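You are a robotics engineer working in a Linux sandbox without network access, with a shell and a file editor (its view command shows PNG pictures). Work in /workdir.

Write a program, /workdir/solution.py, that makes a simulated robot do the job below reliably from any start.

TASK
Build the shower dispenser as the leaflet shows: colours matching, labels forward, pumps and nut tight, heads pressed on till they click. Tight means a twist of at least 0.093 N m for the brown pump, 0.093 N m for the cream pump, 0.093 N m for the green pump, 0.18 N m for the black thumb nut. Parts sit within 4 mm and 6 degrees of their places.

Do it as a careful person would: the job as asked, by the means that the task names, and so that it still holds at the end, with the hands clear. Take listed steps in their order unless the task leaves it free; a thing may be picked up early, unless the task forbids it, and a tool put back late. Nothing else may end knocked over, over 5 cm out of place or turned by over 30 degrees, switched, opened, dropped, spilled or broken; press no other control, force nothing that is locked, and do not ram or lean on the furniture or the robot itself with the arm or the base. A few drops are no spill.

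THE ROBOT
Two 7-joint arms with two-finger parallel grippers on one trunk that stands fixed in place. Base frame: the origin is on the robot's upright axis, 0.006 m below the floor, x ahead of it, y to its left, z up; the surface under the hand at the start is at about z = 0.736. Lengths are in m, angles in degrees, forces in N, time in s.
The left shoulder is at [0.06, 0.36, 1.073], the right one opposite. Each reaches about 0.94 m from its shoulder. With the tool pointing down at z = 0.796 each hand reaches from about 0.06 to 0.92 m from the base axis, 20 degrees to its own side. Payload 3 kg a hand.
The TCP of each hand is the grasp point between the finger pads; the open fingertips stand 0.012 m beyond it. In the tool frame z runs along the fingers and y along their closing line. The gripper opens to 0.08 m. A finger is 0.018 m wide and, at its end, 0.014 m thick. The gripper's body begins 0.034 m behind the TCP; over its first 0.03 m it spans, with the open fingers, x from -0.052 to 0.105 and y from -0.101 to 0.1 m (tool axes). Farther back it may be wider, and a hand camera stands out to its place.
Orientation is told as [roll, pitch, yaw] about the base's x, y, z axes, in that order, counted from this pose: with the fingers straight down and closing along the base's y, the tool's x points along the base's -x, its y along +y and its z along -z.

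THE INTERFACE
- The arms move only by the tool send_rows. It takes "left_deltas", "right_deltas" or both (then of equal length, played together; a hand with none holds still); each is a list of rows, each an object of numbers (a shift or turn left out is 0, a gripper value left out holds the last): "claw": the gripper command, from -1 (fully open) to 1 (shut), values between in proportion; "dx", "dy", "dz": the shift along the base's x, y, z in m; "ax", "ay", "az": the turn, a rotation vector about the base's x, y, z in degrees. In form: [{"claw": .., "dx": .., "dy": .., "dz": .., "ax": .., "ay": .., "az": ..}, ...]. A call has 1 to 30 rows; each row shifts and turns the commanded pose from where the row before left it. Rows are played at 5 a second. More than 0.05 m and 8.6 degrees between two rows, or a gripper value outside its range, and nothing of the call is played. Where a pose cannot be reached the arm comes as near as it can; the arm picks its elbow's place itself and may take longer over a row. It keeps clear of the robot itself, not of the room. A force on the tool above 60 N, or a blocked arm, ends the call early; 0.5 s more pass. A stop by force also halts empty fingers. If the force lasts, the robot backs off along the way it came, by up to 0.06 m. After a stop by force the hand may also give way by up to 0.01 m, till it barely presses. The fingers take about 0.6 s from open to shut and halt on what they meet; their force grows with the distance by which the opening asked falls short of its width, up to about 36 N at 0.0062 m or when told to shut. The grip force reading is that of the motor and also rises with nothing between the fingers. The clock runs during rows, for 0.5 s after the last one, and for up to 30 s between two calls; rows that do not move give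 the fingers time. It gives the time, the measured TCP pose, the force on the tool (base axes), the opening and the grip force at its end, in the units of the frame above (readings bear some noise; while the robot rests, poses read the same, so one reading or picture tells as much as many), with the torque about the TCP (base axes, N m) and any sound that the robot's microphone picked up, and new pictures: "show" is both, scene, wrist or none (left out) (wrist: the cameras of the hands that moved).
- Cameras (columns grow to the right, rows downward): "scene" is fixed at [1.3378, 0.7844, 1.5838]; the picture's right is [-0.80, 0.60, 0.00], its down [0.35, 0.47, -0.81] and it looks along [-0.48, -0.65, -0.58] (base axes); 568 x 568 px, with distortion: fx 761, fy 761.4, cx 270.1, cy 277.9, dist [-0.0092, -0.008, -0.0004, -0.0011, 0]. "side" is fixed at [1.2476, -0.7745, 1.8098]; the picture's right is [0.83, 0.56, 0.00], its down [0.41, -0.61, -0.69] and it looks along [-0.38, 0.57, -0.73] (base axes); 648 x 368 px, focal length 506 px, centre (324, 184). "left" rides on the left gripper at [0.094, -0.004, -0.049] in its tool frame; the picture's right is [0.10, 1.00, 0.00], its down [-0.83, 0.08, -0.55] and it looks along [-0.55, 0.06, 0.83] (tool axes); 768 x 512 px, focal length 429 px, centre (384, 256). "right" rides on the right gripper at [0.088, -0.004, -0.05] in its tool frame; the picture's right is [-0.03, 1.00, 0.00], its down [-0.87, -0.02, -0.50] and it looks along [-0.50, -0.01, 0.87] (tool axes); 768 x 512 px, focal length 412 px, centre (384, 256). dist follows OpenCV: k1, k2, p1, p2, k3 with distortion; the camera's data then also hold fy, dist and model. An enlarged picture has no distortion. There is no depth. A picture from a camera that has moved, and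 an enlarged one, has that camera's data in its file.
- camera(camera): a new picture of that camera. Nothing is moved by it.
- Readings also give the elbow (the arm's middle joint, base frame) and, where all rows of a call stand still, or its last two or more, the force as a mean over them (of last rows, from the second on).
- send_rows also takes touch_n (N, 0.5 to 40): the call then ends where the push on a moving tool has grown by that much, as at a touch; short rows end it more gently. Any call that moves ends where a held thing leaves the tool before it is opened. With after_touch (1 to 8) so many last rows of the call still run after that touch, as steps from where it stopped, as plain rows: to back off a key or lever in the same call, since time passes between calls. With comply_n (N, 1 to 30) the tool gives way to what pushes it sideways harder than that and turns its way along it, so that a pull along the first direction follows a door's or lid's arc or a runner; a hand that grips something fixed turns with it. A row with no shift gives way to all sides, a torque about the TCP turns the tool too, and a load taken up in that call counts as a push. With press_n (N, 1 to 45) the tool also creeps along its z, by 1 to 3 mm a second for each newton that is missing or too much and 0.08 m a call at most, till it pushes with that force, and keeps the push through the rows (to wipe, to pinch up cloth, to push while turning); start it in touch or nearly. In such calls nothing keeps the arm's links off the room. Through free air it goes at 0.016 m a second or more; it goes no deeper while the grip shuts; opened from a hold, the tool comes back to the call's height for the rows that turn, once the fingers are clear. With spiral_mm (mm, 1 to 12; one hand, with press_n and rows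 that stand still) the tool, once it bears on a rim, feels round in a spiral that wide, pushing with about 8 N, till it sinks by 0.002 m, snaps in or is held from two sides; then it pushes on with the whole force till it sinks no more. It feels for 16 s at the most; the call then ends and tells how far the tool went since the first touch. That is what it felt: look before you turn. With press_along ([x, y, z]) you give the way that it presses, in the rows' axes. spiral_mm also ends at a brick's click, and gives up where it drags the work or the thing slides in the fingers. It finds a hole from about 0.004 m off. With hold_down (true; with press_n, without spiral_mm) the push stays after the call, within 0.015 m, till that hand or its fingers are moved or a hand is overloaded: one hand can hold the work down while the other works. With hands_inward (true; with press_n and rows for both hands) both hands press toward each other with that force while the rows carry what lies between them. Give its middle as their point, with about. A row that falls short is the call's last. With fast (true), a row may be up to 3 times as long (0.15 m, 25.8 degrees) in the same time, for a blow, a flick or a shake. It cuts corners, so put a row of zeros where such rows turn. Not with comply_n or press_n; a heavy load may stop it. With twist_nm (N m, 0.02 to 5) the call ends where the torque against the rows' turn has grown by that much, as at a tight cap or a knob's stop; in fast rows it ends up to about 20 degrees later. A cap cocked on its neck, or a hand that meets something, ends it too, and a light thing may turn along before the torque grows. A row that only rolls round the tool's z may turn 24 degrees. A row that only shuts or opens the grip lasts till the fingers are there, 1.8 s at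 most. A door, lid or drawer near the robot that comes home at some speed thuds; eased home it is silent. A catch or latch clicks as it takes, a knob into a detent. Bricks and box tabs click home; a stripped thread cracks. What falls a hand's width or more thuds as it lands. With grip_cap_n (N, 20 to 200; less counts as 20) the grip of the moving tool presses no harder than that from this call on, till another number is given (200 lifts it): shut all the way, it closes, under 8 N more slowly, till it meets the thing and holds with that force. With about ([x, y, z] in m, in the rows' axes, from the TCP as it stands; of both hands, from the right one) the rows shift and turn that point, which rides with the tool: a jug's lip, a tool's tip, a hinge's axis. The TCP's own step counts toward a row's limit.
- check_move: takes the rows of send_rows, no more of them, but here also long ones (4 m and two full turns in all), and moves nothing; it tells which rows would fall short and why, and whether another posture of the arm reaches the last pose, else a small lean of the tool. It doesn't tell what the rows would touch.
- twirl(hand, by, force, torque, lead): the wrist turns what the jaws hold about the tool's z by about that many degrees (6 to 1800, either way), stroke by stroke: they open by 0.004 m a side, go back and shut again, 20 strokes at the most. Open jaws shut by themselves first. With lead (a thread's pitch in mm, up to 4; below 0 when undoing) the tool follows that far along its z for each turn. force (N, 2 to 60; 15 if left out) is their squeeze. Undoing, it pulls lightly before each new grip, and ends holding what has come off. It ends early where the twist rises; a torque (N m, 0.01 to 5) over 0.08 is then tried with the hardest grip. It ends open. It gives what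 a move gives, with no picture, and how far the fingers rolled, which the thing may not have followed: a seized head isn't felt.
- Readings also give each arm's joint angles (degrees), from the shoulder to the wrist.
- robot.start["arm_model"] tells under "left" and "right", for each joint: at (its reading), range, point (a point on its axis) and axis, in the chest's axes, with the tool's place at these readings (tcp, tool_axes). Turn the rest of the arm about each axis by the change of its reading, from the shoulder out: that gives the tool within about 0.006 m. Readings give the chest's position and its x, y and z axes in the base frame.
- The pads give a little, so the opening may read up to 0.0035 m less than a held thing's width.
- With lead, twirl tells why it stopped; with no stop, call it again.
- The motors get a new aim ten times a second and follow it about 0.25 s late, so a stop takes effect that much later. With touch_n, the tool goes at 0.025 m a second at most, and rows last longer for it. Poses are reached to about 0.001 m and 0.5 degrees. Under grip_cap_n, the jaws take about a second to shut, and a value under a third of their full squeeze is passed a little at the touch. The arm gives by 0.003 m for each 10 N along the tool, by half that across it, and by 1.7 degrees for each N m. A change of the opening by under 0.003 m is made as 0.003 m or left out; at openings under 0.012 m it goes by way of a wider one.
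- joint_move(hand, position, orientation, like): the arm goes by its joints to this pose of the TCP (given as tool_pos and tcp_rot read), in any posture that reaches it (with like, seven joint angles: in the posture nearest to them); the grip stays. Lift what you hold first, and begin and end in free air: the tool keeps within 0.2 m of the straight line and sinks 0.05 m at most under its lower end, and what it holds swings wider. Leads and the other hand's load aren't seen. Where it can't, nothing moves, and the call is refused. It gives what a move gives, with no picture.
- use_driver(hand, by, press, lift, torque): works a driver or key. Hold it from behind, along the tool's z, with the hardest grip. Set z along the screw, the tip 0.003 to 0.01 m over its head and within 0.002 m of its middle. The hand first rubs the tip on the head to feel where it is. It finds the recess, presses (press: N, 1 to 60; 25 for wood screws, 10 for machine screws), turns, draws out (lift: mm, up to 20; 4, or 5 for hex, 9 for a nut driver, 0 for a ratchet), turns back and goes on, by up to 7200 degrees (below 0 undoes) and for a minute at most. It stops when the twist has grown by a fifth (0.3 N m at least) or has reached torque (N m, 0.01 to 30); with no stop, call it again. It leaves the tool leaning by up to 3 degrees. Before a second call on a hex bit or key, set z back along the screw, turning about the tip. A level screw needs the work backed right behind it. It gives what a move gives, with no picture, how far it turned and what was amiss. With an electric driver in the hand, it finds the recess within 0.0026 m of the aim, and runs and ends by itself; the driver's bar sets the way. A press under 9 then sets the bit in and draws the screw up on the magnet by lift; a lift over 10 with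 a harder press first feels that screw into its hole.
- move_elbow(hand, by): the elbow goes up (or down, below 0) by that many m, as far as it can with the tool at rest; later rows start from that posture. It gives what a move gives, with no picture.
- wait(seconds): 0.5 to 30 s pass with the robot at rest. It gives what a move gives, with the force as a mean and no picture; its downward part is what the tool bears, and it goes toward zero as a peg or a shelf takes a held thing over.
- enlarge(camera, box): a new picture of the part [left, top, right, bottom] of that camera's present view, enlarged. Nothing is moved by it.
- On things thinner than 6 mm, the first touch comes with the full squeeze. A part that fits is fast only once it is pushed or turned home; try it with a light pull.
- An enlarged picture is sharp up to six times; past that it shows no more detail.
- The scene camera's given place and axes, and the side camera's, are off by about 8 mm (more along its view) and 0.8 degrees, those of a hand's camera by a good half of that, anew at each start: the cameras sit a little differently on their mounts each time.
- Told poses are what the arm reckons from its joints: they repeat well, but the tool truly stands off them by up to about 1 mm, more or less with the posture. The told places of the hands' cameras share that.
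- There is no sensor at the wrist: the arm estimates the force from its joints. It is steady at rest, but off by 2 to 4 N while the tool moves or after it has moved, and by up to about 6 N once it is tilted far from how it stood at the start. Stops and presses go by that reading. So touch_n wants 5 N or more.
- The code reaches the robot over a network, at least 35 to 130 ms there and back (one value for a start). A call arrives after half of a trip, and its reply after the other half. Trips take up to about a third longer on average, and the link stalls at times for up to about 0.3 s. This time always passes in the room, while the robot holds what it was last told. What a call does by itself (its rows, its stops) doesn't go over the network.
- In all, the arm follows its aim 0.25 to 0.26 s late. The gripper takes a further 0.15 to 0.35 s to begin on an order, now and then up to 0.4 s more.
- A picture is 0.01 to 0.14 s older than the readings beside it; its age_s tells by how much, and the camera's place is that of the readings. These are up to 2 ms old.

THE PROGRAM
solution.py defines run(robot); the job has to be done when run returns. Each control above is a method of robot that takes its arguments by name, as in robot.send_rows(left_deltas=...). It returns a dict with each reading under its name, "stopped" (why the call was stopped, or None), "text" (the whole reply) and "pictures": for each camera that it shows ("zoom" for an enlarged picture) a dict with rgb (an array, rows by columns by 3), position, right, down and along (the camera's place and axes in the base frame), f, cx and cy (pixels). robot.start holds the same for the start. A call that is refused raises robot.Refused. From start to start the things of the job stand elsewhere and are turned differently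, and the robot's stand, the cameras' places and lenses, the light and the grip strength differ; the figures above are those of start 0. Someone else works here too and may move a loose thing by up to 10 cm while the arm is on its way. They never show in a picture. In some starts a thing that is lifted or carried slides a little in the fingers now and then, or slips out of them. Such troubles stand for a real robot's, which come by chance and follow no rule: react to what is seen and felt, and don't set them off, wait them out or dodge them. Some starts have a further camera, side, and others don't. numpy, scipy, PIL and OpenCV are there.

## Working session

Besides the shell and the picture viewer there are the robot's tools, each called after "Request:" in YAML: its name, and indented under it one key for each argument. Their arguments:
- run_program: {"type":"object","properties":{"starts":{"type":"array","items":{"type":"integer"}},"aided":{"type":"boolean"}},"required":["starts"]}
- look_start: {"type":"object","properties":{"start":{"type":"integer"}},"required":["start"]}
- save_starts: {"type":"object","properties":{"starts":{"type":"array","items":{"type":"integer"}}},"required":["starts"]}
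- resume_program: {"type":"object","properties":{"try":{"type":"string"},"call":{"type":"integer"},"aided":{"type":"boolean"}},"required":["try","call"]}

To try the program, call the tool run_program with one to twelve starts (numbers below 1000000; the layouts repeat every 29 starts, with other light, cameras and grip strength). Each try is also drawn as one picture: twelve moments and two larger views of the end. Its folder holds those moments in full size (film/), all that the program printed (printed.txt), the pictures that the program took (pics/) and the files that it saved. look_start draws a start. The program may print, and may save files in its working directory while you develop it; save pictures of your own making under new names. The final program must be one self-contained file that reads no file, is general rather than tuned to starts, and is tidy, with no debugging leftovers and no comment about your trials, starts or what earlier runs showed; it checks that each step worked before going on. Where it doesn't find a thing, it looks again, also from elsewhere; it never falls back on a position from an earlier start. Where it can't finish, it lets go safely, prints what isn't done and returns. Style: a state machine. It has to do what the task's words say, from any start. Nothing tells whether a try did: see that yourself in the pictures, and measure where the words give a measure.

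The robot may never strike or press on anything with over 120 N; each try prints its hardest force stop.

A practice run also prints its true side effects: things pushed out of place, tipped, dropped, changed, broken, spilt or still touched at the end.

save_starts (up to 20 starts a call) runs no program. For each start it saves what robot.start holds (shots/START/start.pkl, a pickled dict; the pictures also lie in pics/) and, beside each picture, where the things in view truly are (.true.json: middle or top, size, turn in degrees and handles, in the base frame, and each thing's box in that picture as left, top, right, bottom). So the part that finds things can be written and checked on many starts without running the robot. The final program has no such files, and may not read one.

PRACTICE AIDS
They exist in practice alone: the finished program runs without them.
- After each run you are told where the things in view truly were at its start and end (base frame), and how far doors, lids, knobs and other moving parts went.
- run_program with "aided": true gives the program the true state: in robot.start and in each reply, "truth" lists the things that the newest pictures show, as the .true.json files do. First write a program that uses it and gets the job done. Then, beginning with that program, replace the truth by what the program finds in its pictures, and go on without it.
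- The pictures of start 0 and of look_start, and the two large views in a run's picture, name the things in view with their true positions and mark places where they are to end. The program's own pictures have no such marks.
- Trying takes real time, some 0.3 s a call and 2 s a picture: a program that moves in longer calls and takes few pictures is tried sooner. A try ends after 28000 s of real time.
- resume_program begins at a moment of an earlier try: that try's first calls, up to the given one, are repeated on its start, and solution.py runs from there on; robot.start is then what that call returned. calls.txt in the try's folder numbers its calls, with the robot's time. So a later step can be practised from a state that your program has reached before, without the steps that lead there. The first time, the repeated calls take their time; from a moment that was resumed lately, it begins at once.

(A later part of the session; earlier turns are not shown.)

```bash
cd /workdir; cat src/a_geometry.py src/b_models.py
```

```text
import copy
import itertools
import re
import warnings
from dataclasses import dataclass, replace
from functools import cache, cached_property

import cv2
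import numpy as np
from scipy import ndimage, special
from scipy.spatial import ConvexHull, cKDTree
from scipy.spatial.transform import Rotation

MM = 0.001
X, Y, Z = np.eye(3)
ALL_ROUND, SQUARE = np.arange(0, 360, 10), (0, 90, 180, 270)
HANDS = ("left", "right")
COLOURS = ("brown", "cream", "green")
STEPS = ("bottle", "pump", "plate", "nut", "head")


# ---------------------------------------------------------------- poses

def unit(v):
    v = np.asarray(v, float)
    return v / np.maximum(np.linalg.norm(v, axis=-1, keepdims=True), 1e-12)


def norm(v):
    return np.linalg.norm(v, axis=-1)


def angle(a, b):
    """The angle between directions, in degrees."""
    return np.degrees(np.arccos(np.clip((unit(a) * unit(b)).sum(-1), -1, 1)))


def pose(rotation=np.eye(3), position=(0, 0, 0)):
    rotation, position = np.asarray(rotation), np.asarray(position)
    out = np.zeros(np.broadcast_shapes(rotation.shape[:-2], position.shape[:-1]) + (4, 4))
    out[..., :3, :3], out[..., :3, 3], out[..., 3, 3] = rotation, position, 1
    return out


def shift(vector):
    return pose(position=vector)


def turn(axis, degrees):
    vector = np.radians(np.asarray(degrees, float))[..., None] * unit(axis)
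    return pose(Rotation.from_rotvec(vector).as_matrix())


def about(point, motion):
    """The same motion, taken about this point instead of the origin."""
    return shift(point) @ motion @ shift(-np.asarray(point))


def swing(a, b):
    """The shortest turn that takes direction a to direction b."""
    axis = np.cross(a, b)
    return turn(axis if norm(axis) > 1e-9 else np.cross(a, [0.3, 0.5, 0.7]), angle(a, b))


def frame(z, y, position=(0, 0, 0)):
    """A pose with this z axis and its y axis as near to y as can be."""
    z, x = np.broadcast_arrays(unit(z), unit(np.cross(y, z)))
    return pose(np.stack([x, np.cross(z, x), z], -1), position)


def inverse(T):
    back = np.swapaxes(T[..., :3, :3], -1, -2)
    return pose(back, -(back @ T[..., :3, 3:])[..., 0])


def apply(T, points):
    points = np.asarray(points, float)
    if points.ndim == 1:
        return T[..., :3, :3] @ points + T[..., :3, 3]
    return points @ np.swapaxes(T[..., :3, :3], -1, -2) + T[..., None, :3, 3]


def nudged(T, step):
    """T shifted by step[:3] and turned about its own origin by the rotation vector step[3:]."""
    step = np.asarray(step)
    return pose(Rotation.from_rotvec(step[..., 3:6]).as_matrix() @ T[..., :3, :3], T[..., :3, 3] + step[..., :3])


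def difference(A, B):
    """The step with which nudged() takes A to B."""
    spin = Rotation.from_matrix(B[..., :3, :3] @ np.swapaxes(A[..., :3, :3], -1, -2)).as_rotvec()
    return np.concatenate([B[..., :3, 3] - A[..., :3, 3], spin], -1)


def apart(A, B, metres, degrees):
    """How far apart two poses are, where a shift of so many metres or a turn of so many degrees counts as one."""
    return norm(difference(A, B) / np.repeat([metres, np.radians(degrees)], 3))


def line(A, B, metres, degrees):
    """Poses on the straight way from A (left out) to B, at most so far apart."""
    step = difference(A, B)
    count = int(max(norm(step[:3]) / metres, np.degrees(norm(step[3:])) / degrees)) + 1
    return nudged(A, np.linspace(0, 1, count + 1)[1:, None] * step)


def along(ways, step=0.012):
    """Offsets along ways that lead from zero through their corners."""
    corners = np.concatenate([np.zeros_like(ways[..., :1, :]), ways], -2)
    legs = [np.linspace(a, b, int(norm(b - a).max(initial=0) / step) + 2)[1:]
            for a, b in itertools.pairwise(np.moveaxis(corners, -2, 0))]
    return np.concatenate([corners[None, ..., 0, :]] + legs)


def tilt(T):
    return angle(T[..., :3, 2], Z)


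def heading(direction):
    return np.degrees(np.arctan2(direction[..., 1], direction[..., 0]))


def compass(degrees):
    a = np.radians(degrees)
    return np.stack([np.cos(a), np.sin(a), np.zeros_like(a)], -1)


def wrap(degrees, period=360):
    return (degrees + period / 2) % period - period / 2


# ---------------------------------------------------------------- shapes

def box(xs, ys, zs):
    return np.array(list(itertools.product(xs, ys, zs)), float)


def ring(radius, z, x=0.0, y=0.0, sides=32):
    return radius * compass(np.arange(sides) * 360 / sides) + [x, y, z]


def lathe(profile, x=0.0, y=0.0, sides=32):
    return np.vstack([ring(radius, z, x, y, sides) for radius, z in profile])


def oblong(half_x, half_y, z, radius=0.0, x=0.0, y=0.0):
    """The outline of a level rectangle with rounded corners."""
    arcs = []
    for k, (sx, sy) in enumerate([(1, 1), (-1, 1), (-1, -1), (1, -1)]):
        arc = radius * compass(90 * k + np.linspace(0, 90, 5 if radius else 1))
        arcs.append(arc + [x + sx * (half_x - radius), y + sy * (half_y - radius), z])
    return np.vstack(arcs)


def thinned(points, grain):
    return points[np.unique(np.round(points / grain), axis=0, return_index=True)[1]]


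class Shape:
    """Convex solids, given by their corners, and outlines drawn on their faces (holes, print).

    Sizes come in millimetres and are multiplied by scale. The shape keeps samples of its edges,
    to be compared with pictures, and of its skin, to keep the robot clear of it.
    """

    def __init__(self, solids, marks=(), scale=1.0, spacing=2.0, grain=2.5):
        self.solids, self.planes, self.grain = [], [], grain * MM
        self._triangles = []
        edges = []
        for corners in solids:
            edges += self._add_solid(np.asarray(corners) * MM * scale)
        for outline, normal in marks:
            outline = np.asarray(outline) * MM * scale
            edges += [(a, b, normal, normal, True) for a, b in zip(outline, np.roll(outline, 1, 0))]
        self._sample_edges(edges, spacing * MM * scale)
        self.corners = np.vstack(self.solids or self.points)
        self.middle = (self.corners.min(0) + self.corners.max(0)) / 2
        self.radius = norm(self.corners - self.middle).max()

    def _add_solid(self, corners):
        hull = ConvexHull(corners)
        self.solids.append(corners[hull.vertices])
        self.planes.append(np.unique(hull.equations.round(6), axis=0))
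        self._triangles += list(corners[hull.simplices])
        normals, edges = hull.equations[:, :3], {}
        for face, (triangle, neighbours) in enumerate(zip(hull.simplices, hull.neighbors)):
            for k, other in enumerate(neighbours):
                bend = normals[face] @ normals[other]
                if face < other and bend < 0.99999:
                    a, b = sorted((triangle[k - 1], triangle[k - 2]))
                    edges[a, b] = (corners[a], corners[b], normals[face], normals[other], bend < 0.5)
        return [edges[key] for key in sorted(edges)]

    def _sample_edges(self, edges, spacing):
        a, b, one, two, sharp = (np.array(column) for column in zip(*edges))
        counts = np.maximum(np.round(norm(b - a) / spacing), 1).astype(int)
        edge = np.repeat(np.arange(len(a)), counts)
        along = np.concatenate([(np.arange(n) + 0.5) / n for n in counts])
        points = a[edge] + along[:, None] * (b - a)[edge]
        bare = np.ones(len(points), bool)
        for out, back in ((one[edge], two[edge]), (two[edge], one[edge])):
            probe = points + 0.2 * MM * out - 0.05 * MM * back
            for planes in self.planes:
                bare &= (probe @ planes[:, :3].T + planes[:, 3]).max(1) > 0
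        edge = edge[bare]
        self.points, self.tangents, self.sharp = points[bare], unit(b - a)[edge], sharp[edge]
        self.one, self.two = one[edge], two[edge]
        self.lengths = (norm(b - a) / counts / spacing)[edge]

    @cached_property
    def skin(self):
        points = []
        for triangle in self._triangles:
            sides = norm(np.roll(triangle, 1, 0) - np.roll(triangle, 2, 0))
            tip, a, b = np.roll(triangle, -sides.argmin(), 0)
            base = np.linspace(a, b, int(1.5 * sides.min() / self.grain) + 2)
            points.append(np.linspace(base, tip, int(1.5 * sides.max() / self.grain) + 2).reshape(-1, 3))
        points = np.vstack([self.corners, self.points[self.sharp]] + points)
        return thinned(points, self.grain)

    @cached_property
    def rough_skin(self):
        return thinned(self.skin, np.clip(np.sqrt(len(self.skin) / 500), 1, 2.2) * self.grain)

    def outline(self, eyes):
        """Which edge samples show from each eye, leaving aside what hides them."""
        one, two = (eyes @ normals.T > (normals * self.points).sum(1) for normals in (self.one, self.two))
        return (one != two) | (self.sharp & one)

    def hides(self, points, eye, swell=0.0):
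        """Which points this shape, grown by swell, hides from eye."""
        sight = eye - points
        reach = norm(sight)
        sight = sight / reach[:, None]
        hidden = np.zeros(len(points), bool)
        for corners, planes in zip(self.solids, self.planes):
            middle = corners.mean(0)
            near = ~hidden & (norm(np.cross(middle - points, sight)) < norm(corners - middle).max() + 2 * swell)
            if near.any():
                height = points[near] @ planes[:, :3].T + planes[:, 3] - swell + 0.05 * MM
                rate = sight[near] @ planes[:, :3].T + 1e-12
                crossing = -height / rate
                enter = np.where(rate < 0, crossing, 0).max(1).clip(0)
                leave = np.where(rate > 0, crossing, np.inf).min(1)
                hidden[near] = enter < np.minimum(leave, reach[near])
        return hidden


class Body:
    """A shape at a place."""

    def __init__(self, shape, place=None):
        self.shape, self.pose = shape, place

    @property
    def middle(self):
        return apply(self.pose, self.shape.middle)

    def move(self, step, riders=()):
        """Nudges the body, and with it the bodies that ride on it."""
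        motion = about(self.pose[:3, 3], nudged(np.eye(4), step))
        for body in (self, *riders):
            body.pose = motion @ body.pose

    def hides(self, points, eye, swell=0.0):
        if norm(np.cross(self.middle - eye, unit(points - eye))).min(initial=9) > self.shape.radius + swell:
            return np.zeros(len(points), bool)
        back = inverse(self.pose)
        return self.shape.hides(apply(back, points), apply(back, eye), swell)

    def clearances(self, points, most):
        """How far each point is outside the body, counted up to most; below zero inside it."""
        local, gaps = apply(inverse(self.pose), points), np.full(points.shape[:-1], most)
        for corners, planes in zip(self.shape.solids, self.shape.planes):
            near = ((local > corners.min(0) - most) & (local < corners.max(0) + most)).all(-1)
            gaps[near] = np.minimum(gaps[near], (local[near] @ planes[:, :3].T + planes[:, 3]).max(1))
        return gaps
from a_geometry import *
# ---------------------------------------------------------------- the kit

# Proportions of the kit in millimetres. Its true size, like every place, is measured anew at each start.
# The fixture (board, holder and rack) has its origin on the board under the holder's middle,
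# x along the row of pockets towards the rack, and y to the back.
BOARD_X, BOARD_Y, BOARD_DEPTH = (-347.5, 347.5), (-170.8, 110.5), 8.8
POCKETS = np.array([(x, -11.4, 7.0) for x in (-62, 0, 62)])
POCKET_RIM, TAG_Y = 41.8, -39.5
POST = np.array([0, 35.6, 104.2])
STUD_TOP = 119.7
RACK_HOLES = np.array([(238.6 + x, 49.6, 69.1) for x in (-60, 0, 60)])
BOTTLE_HALF, SHOULDER, MOUTH = 22.5, 80.1, 91.7
LABEL_ROWS = (51.3, 57.4, 62.0)  # the name, and the blank rows under and over it
COLLAR_RADIUS, COLLAR, BOSS_TOP, STEM_TOP, TUBE_END = 14.86, 16.9, 25.1, 42.9, -65.8
HEAD_RADIUS, HEAD = 12.05, 18.6
NUT_RADIUS, NUT = 11.6, 15.0
PLATE_HALF, PLATE_BACK, PLATE, LIP_Y, LIP = 89.3, 60.0, 2.0, -22.2, 15.3
SEAT_HEIGHTS = {"bottle": 0.0, "pump": 80.8, "head": 113.9}
PUMP_PERCH = 7.0  # how far above its seat a pump rests before it is screwed home


def rod(a, b, radius):
    a, b = np.array(a, float), np.array(b, float)
    return apply(frame(b - a, X, a), lathe([(radius, 0), (radius, norm(b - a))], sides=12))


def board_shape(scale):
    return Shape([box(BOARD_X, BOARD_Y, (-BOARD_DEPTH, 0))], scale=scale, spacing=8)


def bench_pieces():
    """The solids and marks of the board with its rack."""
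    rack_x, rack_y, rack_z = RACK_HOLES[1]
    across = (rack_y - 21.5, rack_y + 21.5)
    solids = [box(BOARD_X, BOARD_Y, (-BOARD_DEPTH, 0)),
              box((rack_x - 88, rack_x + 88), across, (rack_z - 7, rack_z)),
              box((rack_x - 88, rack_x - 81), across, (0, rack_z - 7)),
              box((rack_x + 81, rack_x + 88), across, (0, rack_z - 7))]
    return solids, [(ring(7.55, z, x, y, 16), Z) for x, y, z in RACK_HOLES]


def holder_pieces():
    row = POCKETS[1, 1]
    solids = [np.vstack([oblong(103, 51.2, z, 10.6) for z in (0, 6)]),
              box((-91.9, 91.9), (row - 26.6, row + 26.6), (6, POCKET_RIM)),
              lathe([(6.45, 6), (6.45, POST[2])], *POST[:2], sides=24),
              lathe([(2.6, POST[2]), (2.6, STUD_TOP - 0.8), (1.8, STUD_TOP)], *POST[:2], sides=12)]
    return solids, [(oblong(23.45, 23.45, POCKET_RIM, 0, x, y), Z) for x, y, _ in POCKETS]


def fixture_shape(scale):
    return Shape(*(a + b for a, b in zip(bench_pieces(), holder_pieces())), scale, spacing=4)


def stud_shape(scale):
    return Shape(holder_pieces()[0][-1:], [(ring(1.8, STUD_TOP, *POST[:2], 12), Z)], scale, spacing=0.7)


def bottle_shape(scale):
    profile = [(2.3, 0), (0.7, 0.7), (0, 2.3), (0, SHOULDER - 3.6), (1.05, SHOULDER - 1.05), (3.6, SHOULDER)]
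    body = np.vstack([oblong(BOTTLE_HALF - inset, BOTTLE_HALF - inset, z, 6.8 - inset) for inset, z in profile])
    return Shape([body, lathe([(10.8, SHOULDER), (10.8, MOUTH)])], [(ring(8.27, MOUTH), Z)], scale, grain=3)


def pump_shape(scale):
    return Shape([lathe([(COLLAR_RADIUS, 0), (COLLAR_RADIUS, COLLAR - 1.2), (COLLAR_RADIUS - 1.2, COLLAR)]),
                  lathe([(6.55, COLLAR), (6.55, BOSS_TOP - 0.6), (5.95, BOSS_TOP)], sides=20),
                  lathe([(3.15, BOSS_TOP), (3.15, STEM_TOP - 0.5), (2.65, STEM_TOP)], sides=12),
                  lathe([(5.65, 0), (5.65, -14.7), (2.2, -24.2)], sides=20),
                  lathe([(1.9, -24.2), (1.9, TUBE_END)], sides=12)], [(ring(11.6, 0), -Z)], scale)


def head_shape(scale):
    cap = lathe([(HEAD_RADIUS - inset, HEAD - drop) for inset, drop in
                 [(0, HEAD), (0, 2.65), (0.35, 1.3), (1.3, 0.35), (2.65, 0)]])
    nozzle = [rod((0, -11, 14), (0, -33.1, 13.85), 3.15), rod((0, -32.3, 14.15), (0, -36.6, 10.2), 3.15)]
    return Shape([cap] + nozzle, [(ring(3.3, 0, sides=12), -Z)], scale)


def nut_shape(scale):
    bore = [(ring(2.8, NUT, sides=12), Z), (ring(2.8, 0, sides=12), -Z)]
    return Shape([lathe([(NUT_RADIUS, 4.3), (NUT_RADIUS, NUT)]), lathe([(7.5, 0), (7.5, 4.3)])], bore, scale)


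def plate_shape(scale):
    length = (-PLATE_HALF, PLATE_HALF)
    marks = []
    for z, normal in ((PLATE, Z), (0, -Z)):
        marks += [(ring(8.55, z, x, sides=20), normal) for x in POCKETS[:, 0]]
        marks.append((ring(3.63, z, 0, POST[1] - POCKETS[1, 1], 12), normal))
    return Shape([box(length, (LIP_Y + 1, PLATE_BACK), (0, PLATE)), box(length, (LIP_Y - 1, LIP_Y + 1), (0, LIP))],
                 marks, scale, spacing=3, grain=3)


def leaflet_shape(scale):
    profile = ((-87, 2), (-84, 0), (47, 250), (50, 248.5), (92, 0))
    return Shape([[(x, y, z) for x in (-195.5, 195.5) for y, z in profile]], scale=scale, spacing=8, grain=5)


def basket_shape(half_x, half_y, height):
    return Shape([np.vstack([oblong(half_x, half_y, z, 15) for z in (0, height)])], spacing=8, grain=5)


PART_SHAPES = {"plate": plate_shape, "bottle": bottle_shape, "pump": pump_shape, "nut": nut_shape,
               "head": head_shape}


def gripper_shape(width):
    """The fingers, for what they hide in their own camera's pictures."""
    solids = []
    for side in (-1, 1):
        pad = box((-9, 9), (0, 14.5), (-6, 12))
        link = np.vstack([box((-9, 9), (7, 14.5), [-6]), box((-10.5, 10.5), (10, 24.5), (-23, -34))])
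        solids += [(corners + [0, width / MM / 2, 0]) * [1, side, 1] for corners in (pad, link)]
    return Shape(solids)


def fingertip_shape(width):
    """The lines on the fingertips by which a hand's camera is calibrated."""
    lines = [((9.65, -4), (9.65, 7)), ((14.6, -4), (14.6, 7)), ((3, 9.9), (13, 9.9))]
    return Shape([], [([(8.75, side * (width / MM / 2 + y), z) for y, z in ends], X)
                      for ends in lines for side in (-1, 1)], spacing=1)
```

```bash
cd /workdir; cat src/f_plan.py
```

```text
from e_arm import *
# ---------------------------------------------------------------- planning

ANY_LEAN = np.arange(-170, 181, 10)
LEAST_GAP = 0.6 * MM
# How high over its seat a part starts its way down, and how far the tool may lean from its axis then.
RISE = {"bottle": 0.055, "pump": 0.085, "plate": 0.045, "nut": 0.032, "head": 0.036}
SEAT_LEAN = {"bottle": 25, "pump": 100, "plate": 22, "nut": 7, "head": 13}


def hold(point, width, cost, closings=ALL_ROUND, leans=ANY_LEAN, backs=(3,), rolls=(0,), cants=(0,)):
    """Ways to take a part at a point (mm, degrees). The tool is turned round the part's axis, canted towards one
    finger, leant round its closing line, rolled round its own axis, and kept so far back."""
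    closing, lean, back, roll, cant = np.array(list(itertools.product(closings, leans, backs, rolls, cants)), float).T
    poses = turn(Z, closing) @ turn(X, cant) @ turn(Y, lean) @ pose(TOOL_DOWN) @ turn(Z, roll)
    return np.array(point), poses @ shift(np.outer(-back * MM, Z)), width, cost + 0.03 * np.abs(back - backs[0])


HOLDS = {
    "bottle": [hold((0, 0, MOUTH), 21.6, 0, leans=(0, -10, 10, -20, 20), backs=(2, 4)),
               hold((0, 0, SHOULDER), 45, 0.5, SQUARE, np.arange(-30, 31, 10), (-8, 0)),
               *(hold((0, 0, z), 45, cost, SQUARE, np.arange(-130, 131, 10), (4, 14, 22))
                 for z, cost in ((25, 1), (42, 0.7), (60, 0.7)))],
    "pump": [hold((0, 0, COLLAR / 2), 29.7, 0, backs=(2, 5)),
             hold((0, 0, 13), 29.7, 0.3, leans=np.arange(-50, 51, 10), backs=[5]),
             *(hold((0, 0, COLLAR / 2), width, cost, leans=(-90, 90), backs=[back], rolls=(-roll, roll))
               for roll, width, back, cost in ((90, COLLAR, 20, 1.5), (70, 24.5, 20, 2.5), (50, 29, 20, 2.5),
                                               (20, 33, 9, 1.5))),
             *(hold((0, 0, z), width, cost) for z, width, cost in
               ((29, 13.1, 1.2), (37, 6.3, 1.2), (42, 6.3, 1.5), (-12, 11.3, 0.8), (-16, 11.3, 1.2),
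                (-38, 3.8, 2), (-50, 3.8, 2.3), (-62, 3.8, 2.6)))],
    "plate": [hold((x, LIP_Y, LIP), 2, (x / 55) ** 2, (0, 180), np.arange(-40, 41, 5), (0, 1, 2, 3))
              for x in (0, -31, 31, -55, 55)],
    "nut": [hold((0, 0, 9.6), 23.2, 0, backs=(4, 6)), hold((0, 0, 13), 23.2, 0.3, backs=(4, 6)),
            hold((0, 0, 13), 23.2, 1.2, leans=np.arange(-50, 51, 5), backs=[10])],
    "head": [*(hold((0, 0, z), 24.1, cost, backs=(5, 2, 7)) for z, cost in ((HEAD / 2, 0), (14, 0.3), (3, 0.6))),
             hold((0, 0, 14), 24.1, 1.2, leans=np.arange(-50, 51, 5), backs=[10]),
             hold((0, 0, HEAD / 2), 28, 2, backs=[7], cants=(-22, 22)),
             hold((0, -25, 14), 6.3, 1.5, (90, 270), backs=(2, 5)),
             hold((0, -13.5, 10), 51, 1.2, (0, 180, -12, 12, 168, 192), backs=(3, 7), cants=(0, -22, 22))],
}


@dataclass
class Grips:
    """Poses of the tool in a part's own frame, each with its width and cost."""
    poses: np.ndarray
    widths: np.ndarray
    costs: np.ndarray

    def __getitem__(self, index):
        return Grips(self.poses[index], self.widths[index], self.costs[index])

    @property
    def leans(self):
        return angle(self.poses[..., :3, 2], -Z)


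@dataclass
class Move:
    """One way to take a part and set it down. entry is the tool's pose in the part's frame before the fingers shut.
    The ways are offsets of the tool from where it grips or lets go."""
    hand: Hand
    grip: Grips
    cost: float
    pick_posture: np.ndarray
    entry: np.ndarray = None
    opening: float = 0.0
    way_in: np.ndarray = None
    way_out: np.ndarray = None
    purpose: str = None
    goal: np.ndarray = None
    way_down: np.ndarray = None
    way_back: np.ndarray = None
    place_posture: np.ndarray = None


@cache
def grips_of(kind, shape, scale):
    found = [(shift(point * scale) @ poses, np.full(len(poses), width * scale), costs)
             for point, poses, width, costs in HOLDS[kind]]
    grips = Grips(*map(np.concatenate, zip(*found)))
    return grips[tool_room(grips.poses, grips.widths + 2 * MM, Obstacles(shape.skin)) > LEAST_GAP]


def way_room(tools, widths, ways, obstacles):
    """The least gap that the gripper leaves on a way from each pose."""
    room, widths = np.full(len(tools), Obstacles.FAR), np.broadcast_to(widths, len(tools))
    for offset in along(ways):
        hopeful = room > LEAST_GAP
        moved = (shift(offset) @ tools)[hopeful]
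        room[hopeful] = np.minimum(room[hopeful], tool_room(moved, widths[hopeful], obstacles))
    return room


def ways_back(tools, widths, obstacles):
    """For each pose, a clear way between it and free air for the open gripper, and the gap on that way."""
    back = -tools[:, :3, 2]
    ways, room = np.zeros((len(tools), 1, 3)), np.zeros(len(tools))
    for direction in (back, back * 0 + Z, unit(back * [1, 1, 0.15])):
        todo = room <= LEAST_GAP
        ways[todo, 0] = 0.05 * direction[todo]
        room[todo] = way_room(tools[todo], np.broadcast_to(widths, len(tools))[todo], ways[todo], obstacles)
    return ways, room


def tightness(room):
    return np.where(room > LEAST_GAP, 1.5 * np.exp(-room / (2.5 * MM)), np.inf)


class Planner:
    """Finds a hand, a grip and clear ways to bring one part nearer to its seat."""

    def __init__(self, scene, hands, part, place=None, others=None, hasty=False):
        self.scene, self.hands, self.part = scene, hands, part
        self.others = others or scene.obstacles(without=[part])
        self.holder = next((hand for hand in hands if hand.load is part and place is None), None)
        self.builder = min(hands, key=lambda hand: norm(hand.chain.points[0] - scene.seat(part)[:3, 3]))
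        self.place, self.hasty = part.pose if place is None else place, hasty
        if part.round and 20 < tilt(self.place) < 160 and not self.holder:
            self.place = frame(self.place[:3, 2], Z, self.place[:3, 3])

    def supposing(self, place):
        """A planner that tries only the plain ways of taking the part, from another place."""
        return Planner(self.scene, self.hands, self.part, place, self.others, hasty=True)

    # -- taking the part

    @cached_property
    def everything(self):
        return Obstacles(np.vstack([self.others.points, apply(self.place, self.part.shape.skin)]), self.scene.ground)

    def gaps_along(self, place, way):
        skin = apply(place, self.part.shape.rough_skin)
        return self.scene.clearance(skin + along(way, 0.006)[:, None], [self.part])

    def exits(self):
        """Ways on which the part itself comes free."""
        if tilt(self.place) < 25 and self.place[2, 3] > self.scene.ground(self.place[:3, 3]) + 5 * MM \
                and self.scene.holds(self.place[:3, 3]):
            return [np.outer([0.01, RISE[self.part.kind]], unit(self.place[:3, 2] + Z))]
        ways = [np.array([0.01 * Z, 0.06 * Z])]
        if self.hasty:
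            return ways
        ways += [np.array([0.01 * (Z + side), 0.05 * (Z + side)]) for side in 0.6 * compass(ALL_ROUND[::3])]
        ways += [np.array([0.004 * Z + 0.002 * side, 0.02 * Z + length * side])
                 for length in (0.06, 0.12) for side in compass(ALL_ROUND[::2])]
        exits = []
        for way in ways:
            gaps = self.gaps_along(self.place, np.vstack([way, way[-1] + 0.06 * Z]))
            if gaps.min() > min(gaps[0], 0) - 0.5 * MM and gaps[-3:].min() > 5 * MM and gaps[5:].min() > MM:
                exits.append((norm(way[-1, :2]) - 8 * gaps.mean(), way))
        return [way for _, way in sorted(exits, key=lambda item: item[0])[:12]]

    @cached_property
    def picks(self):
        """The first halves of all moves, the cheapest first."""
        if self.holder:
            grip = Grips(inverse(self.holder.hold), self.holder.width + 2 * MM, self.holder.grip.costs)
            return [Move(self.holder, grip, 0.0, self.holder.posture)]
        grips = grips_of(self.part.kind, self.part.shape, self.scene.unit)
        grips = grips[grips.costs < 1] if self.hasty else grips
        grips = grips[angle((self.place @ grips.poses)[:, :3, 2], -Z) < 72]
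        grips = grips[tool_room(self.place @ grips.poses, grips.widths + 5 * MM, self.others) > LEAST_GAP]
        tools, count = self.place @ grips.poses, len(grips.costs)
        costs, openings, ways_in = np.full(count, np.inf), np.zeros(count), np.zeros((count, 1, 3))
        for spare, extra in ((0.012, 0), (0.005, 0.8)):
            todo = np.isinf(costs)
            openings[todo] = grips.widths[todo] + spare
            ways_in[todo], room = ways_back(tools[todo], openings[todo], self.everything)
            costs[todo] = tightness(room) + extra
        ways_out, squeeze = np.zeros((count, 2, 3)), np.full(count, np.inf)
        for rank, way in enumerate(self.exits()):
            todo = np.flatnonzero(np.isfinite(costs) & (squeeze > 0.1 + 0.03 * rank))
            cost = tightness(way_room(tools[todo], grips.widths[todo], way, self.others)) + 0.03 * rank
            better = cost < squeeze[todo]
            ways_out[todo[better]], squeeze[todo[better]] = way, cost[better]
        costs = np.maximum(costs, squeeze) + grips.costs + (angle(tools[:, :3, 2], -Z) / 70) ** 2 + self.scene.dread(tools)
        keep, picks = np.flatnonzero(np.isfinite(costs)), []
        for hand in self.hands:
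            above, strain = hand.reach_along(tools[keep], [ways_in[keep], ways_out[keep]], self.others)
            picks += [Move(hand, grips[k], cost, posture, grips.poses[k], openings[k], ways_in[k], ways_out[k])
                      for k, cost, posture in zip(keep, costs[keep] + strain, above) if cost < np.inf]
        return sorted(picks, key=lambda pick: pick.cost)

    @property
    def pick_cost(self):
        return self.picks[0].cost if self.picks else np.inf

    # -- setting it down

    def cheapest(self, purpose, goals, goal_costs, rise, dislike=lambda grip: 0):
        """The cheapest move to any of the goals and that goal's number. dislike(grip) adds to a grip's cost."""
        ranked = sorted(((pick.cost + dislike(pick.grip), pick) for pick in self.picks), key=lambda item: item[0])
        best, least, tried, way_down = (None, None), np.inf, set(), np.array([rise * Z])
        for cost, pick in ranked:
            if cost + goal_costs.min(initial=np.inf) + 0.3 + 0.03 * len(tried) >= least or len(tried) > 120:
                break
            hand, grip = pick.hand, pick.grip
            key = (hand.name, *(grip.poses[2] if self.part.round else grip.poses[:3]).round(2).ravel())
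            if key in tried:
                continue
            tried.add(key)
            tools = goals @ grip.poses
            lean = angle(tools[:, :3, 2], -Z)
            total = cost + goal_costs + (lean / 90) ** 2
            keep = np.flatnonzero((lean < 102) & hand.near(tools) & (total < least))
            keep = keep[tool_room(tools[keep], grip.widths + 8 * MM, self.others) > LEAST_GAP]
            keep = keep[np.argsort(total[keep])[:80]]
            ways, room = ways_back(tools[keep], grip.widths + 8 * MM, self.others)
            room = np.minimum(room, way_room(tools[keep], grip.widths, way_down, self.others))
            keep, ways, room = (values[room > LEAST_GAP] for values in (keep, ways, room))
            above, strain = hand.reach_along(tools[keep], [way_down, ways], self.others)
            total = total[keep] + tightness(room) + strain + self.scene.dread(tools[keep])
            total += 0.08 * np.abs(above - pick.pick_posture).max(1, initial=0)
            if total.min(initial=np.inf) < least:
                k, least = total.argmin(), total.min()
                best = replace(pick, cost=least, purpose=purpose, goal=goals[keep[k]], way_down=way_down,
                               way_back=ways[k], place_posture=above[k]), keep[k]
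        return best

    def leading_on(self, purpose, goals, rests, costs, rise, sequel):
        """A cheap move to one of the goals, such that sequel() finds a next move from where the part then rests."""
        for _ in range(2 if self.hasty else 5):
            move, k = self.cheapest(purpose, goals, costs, rise)
            if not move or sequel(self.supposing(rests[k])):
                return move
            steps = difference(rests, rests[k])
            alike = (norm(steps[:, 3:]) < 0.8) | (self.part.round and tilt(rests[k]) < 20)
            costs = costs + np.where(alike & (norm(steps[:, :3]) < 0.04), np.inf, 0.3 * alike)
        return None

    def to_seat(self):
        part = self.part
        seat = shift(Z * PUMP_PERCH * self.scene.unit * (part.kind == "pump")) @ self.scene.seat(part)
        goals = seat @ turn(Z, np.arange(0, 360, 15) if part.round else [0])

        def dislike(grip):
            weak = grip.costs > (0.9 if part.kind in ("bottle", "plate") else 0.5)
            askew = part.kind == "head" and abs(grip.poses[1, 1]) > 0.3
            return np.inf if grip.leans > SEAT_LEAN[part.kind] or weak or askew else grip.leans / 60

        return self.cheapest("seat", goals, np.zeros(len(goals)), RISE[part.kind], dislike)[0]

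    def to_rack(self):
        holes = self.scene.at(RACK_HOLES)
        depths = np.outer(np.r_[np.arange(-65, -12, 4), 8], Z) * self.scene.unit
        holes = holes[self.scene.clearance(holes[:, None] + depths, [self.part, self.scene.fixture]) > 6 * MM]
        drop, spin, hole = box((0, 8, 22), np.arange(0, 360, 20), range(len(holes))).reshape(-1, 3).T
        rests = shift(holes[hole.astype(int)]) @ turn(Z, spin)
        goals = shift(np.outer(drop * MM, Z)) @ rests
        return self.leading_on("rack", goals, rests, drop / 20, RISE["pump"], Planner.to_seat)

    def spot_costs(self, points, radius=0.02):
        """How unfit places are for the part: too near other things, or too far from the arms that need it."""
        def distance(height):
            standing = self.others.points[self.others.points[:, 2] > self.scene.fixture.pose[2, 3] + height]
            return cKDTree(thinned(standing[:, :2], 0.003)).query(points[:, :2])[0]

        def stretch(hands):
            return np.min([norm((points - hand.chain.points[0])[:, :2]) for hand in hands], axis=0)

        room = distance(MM) - radius
        takers = {pick.hand for pick in self.picks if pick.cost < self.pick_cost + 2} or self.hands
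        return (2 * np.exp(-room / 0.02) + 3 * np.exp(-distance(0.035) / 0.05)
                + sum(15 * np.clip(stretch(hands) - 0.73, 0, None) for hands in (takers, [self.builder])))

    def spots(self, radius):
        """Free places with their costs: on the board and, for small parts, on top of the rack or the fitted plate."""
        scene, inset, plate = self.scene, radius / MM + 10, self.scene.parts["plate", "steel"]
        cells = scene.at(box(np.arange(BOARD_X[0] + inset, BOARD_X[1] - inset, 10),
                             np.arange(BOARD_Y[0] + inset, BOARD_Y[1] - inset, 10), [0]))
        costs, found = self.spot_costs(cells, radius) + 0.2 * scene.random.random(len(cells)), []
        for _ in range(16):
            found.append((cells[costs.argmin()], costs.min()))
            costs[norm(cells - found[-1][0]) < 0.06] = np.inf
        if self.part.kind in ("nut", "head"):
            found += [(ledge, 3.5) for ledge in scene.at((RACK_HOLES[1:] + RACK_HOLES[:-1]) / 2)]
            if scene.parts["nut", "black"].done:
                found += [(ledge, 3.5) for ledge in apply(plate.pose, box((-52, 52), [40], [PLATE]) * scene.unit)]
        spots, costs = map(np.array, zip(*found))
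        turns = (turn(Z, ALL_ROUND[::3])[:, None] @ turn(Y, np.array([0, -0.75, 0.75]) * min(SEAT_LEAN[self.part.kind], 40)))
        tools = (shift(spots + 0.02 * Z)[:, None, None] @ turns @ pose(TOOL_DOWN)).reshape(-1, 4, 4)
        able = tool_room(tools, 0.04, self.others) > LEAST_GAP
        able[able] = np.isfinite(self.builder.reach(tools[able], self.others)[1])
        costs += 2.5 * ~able.reshape(len(spots), -1).any(1)
        return [(spots[k], costs[k]) for k in np.argsort(costs)[:7]]

    def to_spot(self, up, sequel):
        """A move that sets the part on a free spot, with this direction of its own upward."""
        if not self.picks:
            return None
        shape, goals, rests, costs = self.part.shape, [], [], []
        spins, now = turn(Z, ALL_ROUND[::3]), self.place[2, :3]
        lie = swing(up, Z) @ shift(-shape.middle)
        slants = [slant for slant in (0, 10, 20) if slant == 0 or (angle(now, up) > 50 and self.part.kind != "bottle")]
        for spot, cost in self.spots(min(norm(apply(lie, shape.corners)[:, :2]).max(), 0.042)):
            for slant, drop in itertools.product(slants, (0, 0.005)):
                leaning = turn(lie[:3, :3] @ np.cross(now, up) + 1e-9 * X, slant) @ lie
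                rest, goal = (shift(spot + Z * (rise - apply(way, shape.corners)[:, 2].min())) @ spins @ way
                              for way, rise in ((lie, 0), (leaning, drop)))
                skins = apply(rest, shape.rough_skin)
                free = np.minimum(*(self.others.gaps(skins + rise * Z, 0.0) for rise in (0.012, 0.04))) > 0.0105
                goals, rests = goals + list(goal[free]), rests + list(rest[free])
                costs += [cost + 80 * drop + slant / 30] * free.sum()
        return self.leading_on("spot", *map(np.array, (goals, rests, costs)), 0.04, sequel) if goals else None

    def to_stand(self):
        """A move after which the part stands ready for its seat."""
        return self.to_rack() if self.part.kind == "pump" else self.to_spot(Z, Planner.to_seat)

    def onward(self):
        return self.to_seat() or self.to_stand()

    def aside(self, sequel=onward):
        """A move that lays the part on a free spot: much as it lies now, or on its side if it is upside down."""
        now = self.place[2, :3]
        sides = compass(np.array({"bottle": SQUARE, "head": (14, 166)}.get(self.part.kind, ALL_ROUND[::3])))
        if self.part.kind == "plate" or (tilt(self.place) < 45 and self.part.kind != "pump"):
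            return self.to_spot(Z, sequel)
        if self.part.round and 20 < tilt(self.place) < 160:
            return self.to_spot(unit(now * [1, 1, 0]), sequel)
        nearest = sides[np.argsort(angle(sides, now))[:1 + (tilt(self.place) > 150)]]
        return next(filter(None, (self.to_spot(side, sequel) for side in nearest)), None)

    # -- sliding it

    def slides(self, purpose, tools, costs, opening, place):
        """Moves that slide the part from a place, with the tool at one of these poses; the most promising first."""
        way_in, centre = np.array([0.04 * Z]), apply(place, self.part.core)
        keep = np.any([hand.near(tools) for hand in self.hands], axis=0)
        keep &= self.scene.random.random(len(keep)) * keep.sum() < 2000
        keep[keep] = way_room(tools[keep], opening, way_in, self.everything) > LEAST_GAP
        keep[keep] = np.min([hand.reach(tools[keep], self.others)[1] for hand in self.hands], axis=0) < np.inf
        tools, costs = tools[keep], costs[keep] + self.scene.dread(tools[keep])
        ways = np.concatenate([length * compass(ALL_ROUND) for length in (0.02, 0.03, 0.06, 0.1, 0.16)])[:, None]
        ways = ways[np.argsort(3 * norm(ways[:, 0]) + self.spot_costs(centre + ways[:, 0]))]
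        while len(ways) and len(tools):
            way, ways, options = ways[0], ways[1:], []
            gaps = self.gaps_along(place, way + 0.3 * MM * Z)
            if gaps.min() < np.clip(gaps[0], -3 * MM, 0) - MM:
                continue
            keep = np.flatnonzero(way_room(tools, opening, np.vstack([way, way + way_in]), self.others) > 1.5 * MM)
            keep = keep[np.argsort(costs[keep])[:100]]
            for hand in self.hands:
                above, strain = hand.reach_along(tools[keep], [way_in, way], self.others)
                options += [Move(hand, None, cost, posture, inverse(self.place) @ tool, opening, way_in, way, purpose)
                            for tool, cost, posture in zip(tools[keep], costs[keep] + strain, above) if cost < np.inf]
            if options:
                ways = ways[norm(ways - way)[:, 0] > 0.25 * norm(way[0])]
                yield replace(min(options, key=lambda move: move.cost), goal=shift(way[0]) @ place)

    def drag(self):
        """A move that presses on the part with shut fingers and draws it to where it is easier to take."""
        skin, centre = apply(self.place, self.part.shape.skin), apply(self.place, self.part.core)
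        tops = thinned(skin[np.argsort(-skin[:, 2])], [0.014, 0.014, 9])
        tops = tops[(tops[:, 2] > tops[:, 2].max() - 5 * MM) | (self.part.kind != "pump")]
        leans = np.concatenate([turn(Y, (0, -20, 20, 30, 40)), turn(X, (-20, 20))])
        turns = (turn(Z, ALL_ROUND[::2])[:, None] @ leans @ pose(TOOL_DOWN)).reshape(-1, 4, 4)
        tips = np.c_[-np.sign(turns[:, 2, :2].round(2)) * [0.008, 0.013], np.full(len(turns), 0.012)]
        tools = (shift(tops + 3 * MM * Z)[:, None] @ turns @ shift(-tips)).reshape(-1, 4, 4)
        costs = np.add.outer(norm((tops - centre)[:, :2]) / 0.02, angle(turns[:, :3, 2], -Z) / 40).ravel()
        first = None
        for move in itertools.islice(self.slides("drag", tools, costs, 0.0, self.place), 12):
            if self.supposing(move.goal).picks:
                return move
            first = first or move
        return first if first and self.gain(first) > 0.1 else None

    def shove(self):
        """A move that pinches a lying pump's tube or stem and slides the pump to where it can be lifted.

        The fingers may stand askew: the pump then swivels as they shut.
        """
        grips = grips_of(self.part.kind, self.part.shape, self.scene.unit)
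        for yaw, z in itertools.product((0, 15, -15, 30, -30, 45, -45), (-50, 37)):
            pivot = apply(self.place, z * self.scene.unit * Z)
            place = about(pivot, turn(Z, yaw)) @ self.place
            tools = place @ grips.poses[grips.widths < 8 * MM]
            tools = tools[(norm(tools[:, :3, 3] - pivot) < 0.015) & (angle(tools[:, :3, 2], -Z) < 45)]
            opening = 0.018 + 0.03 * np.tan(np.radians(abs(yaw)))
            moves = self.slides("shove", tools, angle(tools[:, :3, 2], -Z) / 40, opening, place)
            moves = list(itertools.islice(moves, 25))
            picks = [len(Planner(self.scene, self.hands, self.part, move.goal, self.others).picks) for move in moves]
            if any(picks):
                return moves[np.argmax(picks)]
        return None

    # -- choosing

    def gain(self, move):
        return np.subtract(*self.spot_costs(apply(np.array([self.place, move.goal]), self.part.core)))

    def anywhere(self):
        """Any move that takes the part to where there is more room, or nearer to the arms."""
        move = self.aside(bool) or self.to_spot(self.place[2, :3], bool)
        if self.holder or (move and self.gain(move) > 0.5):
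            return move
        return (self.shove() if self.part.kind == "pump" and not move else None) or self.drag() or move

    def best(self, due=True):
        """The move that brings the part nearest to its seat, but into it only if it is due; or None."""
        direct = self.to_seat() if due and self.part.faced else None
        return direct or self.to_stand() or self.aside() or self.anywhere()


def boxed_in(scene, hands, part):
    """Whether a part will be much harder to take once the parts before it are in their seats."""
    earlier = {other: scene.seat(other) for other in scene.parts.values()
               if STEPS.index(other.kind) <= STEPS.index(part.kind) and other is not part}
    if part.kind == STEPS[0] or norm(part.centre - scene.holder.middle) > 0.3:
        return False
    later = Planner(scene.supposing(earlier), hands, part).pick_cost
    return later > 2.5 and later >= Planner(scene.supposing(dict.fromkeys(earlier)), hands, part).pick_cost + 1


def hindrance(scene, hands, part):
    """A loose part that keeps this one from being taken and can be taken itself, or None."""
    near = [other for other in scene.loose() if other is not part and norm(other.centre - part.centre) < 0.25]
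    gone = dict.fromkeys(near)
    if Planner(scene.supposing(gone), hands, part).picks:
        for other in sorted(near, key=lambda other: -norm(other.centre - part.centre)):
            del gone[other]
            if not Planner(scene.supposing(gone), hands, part).picks:
                if Planner(scene, hands, other).picks:
                    return other
                gone[other] = None
    return None
```

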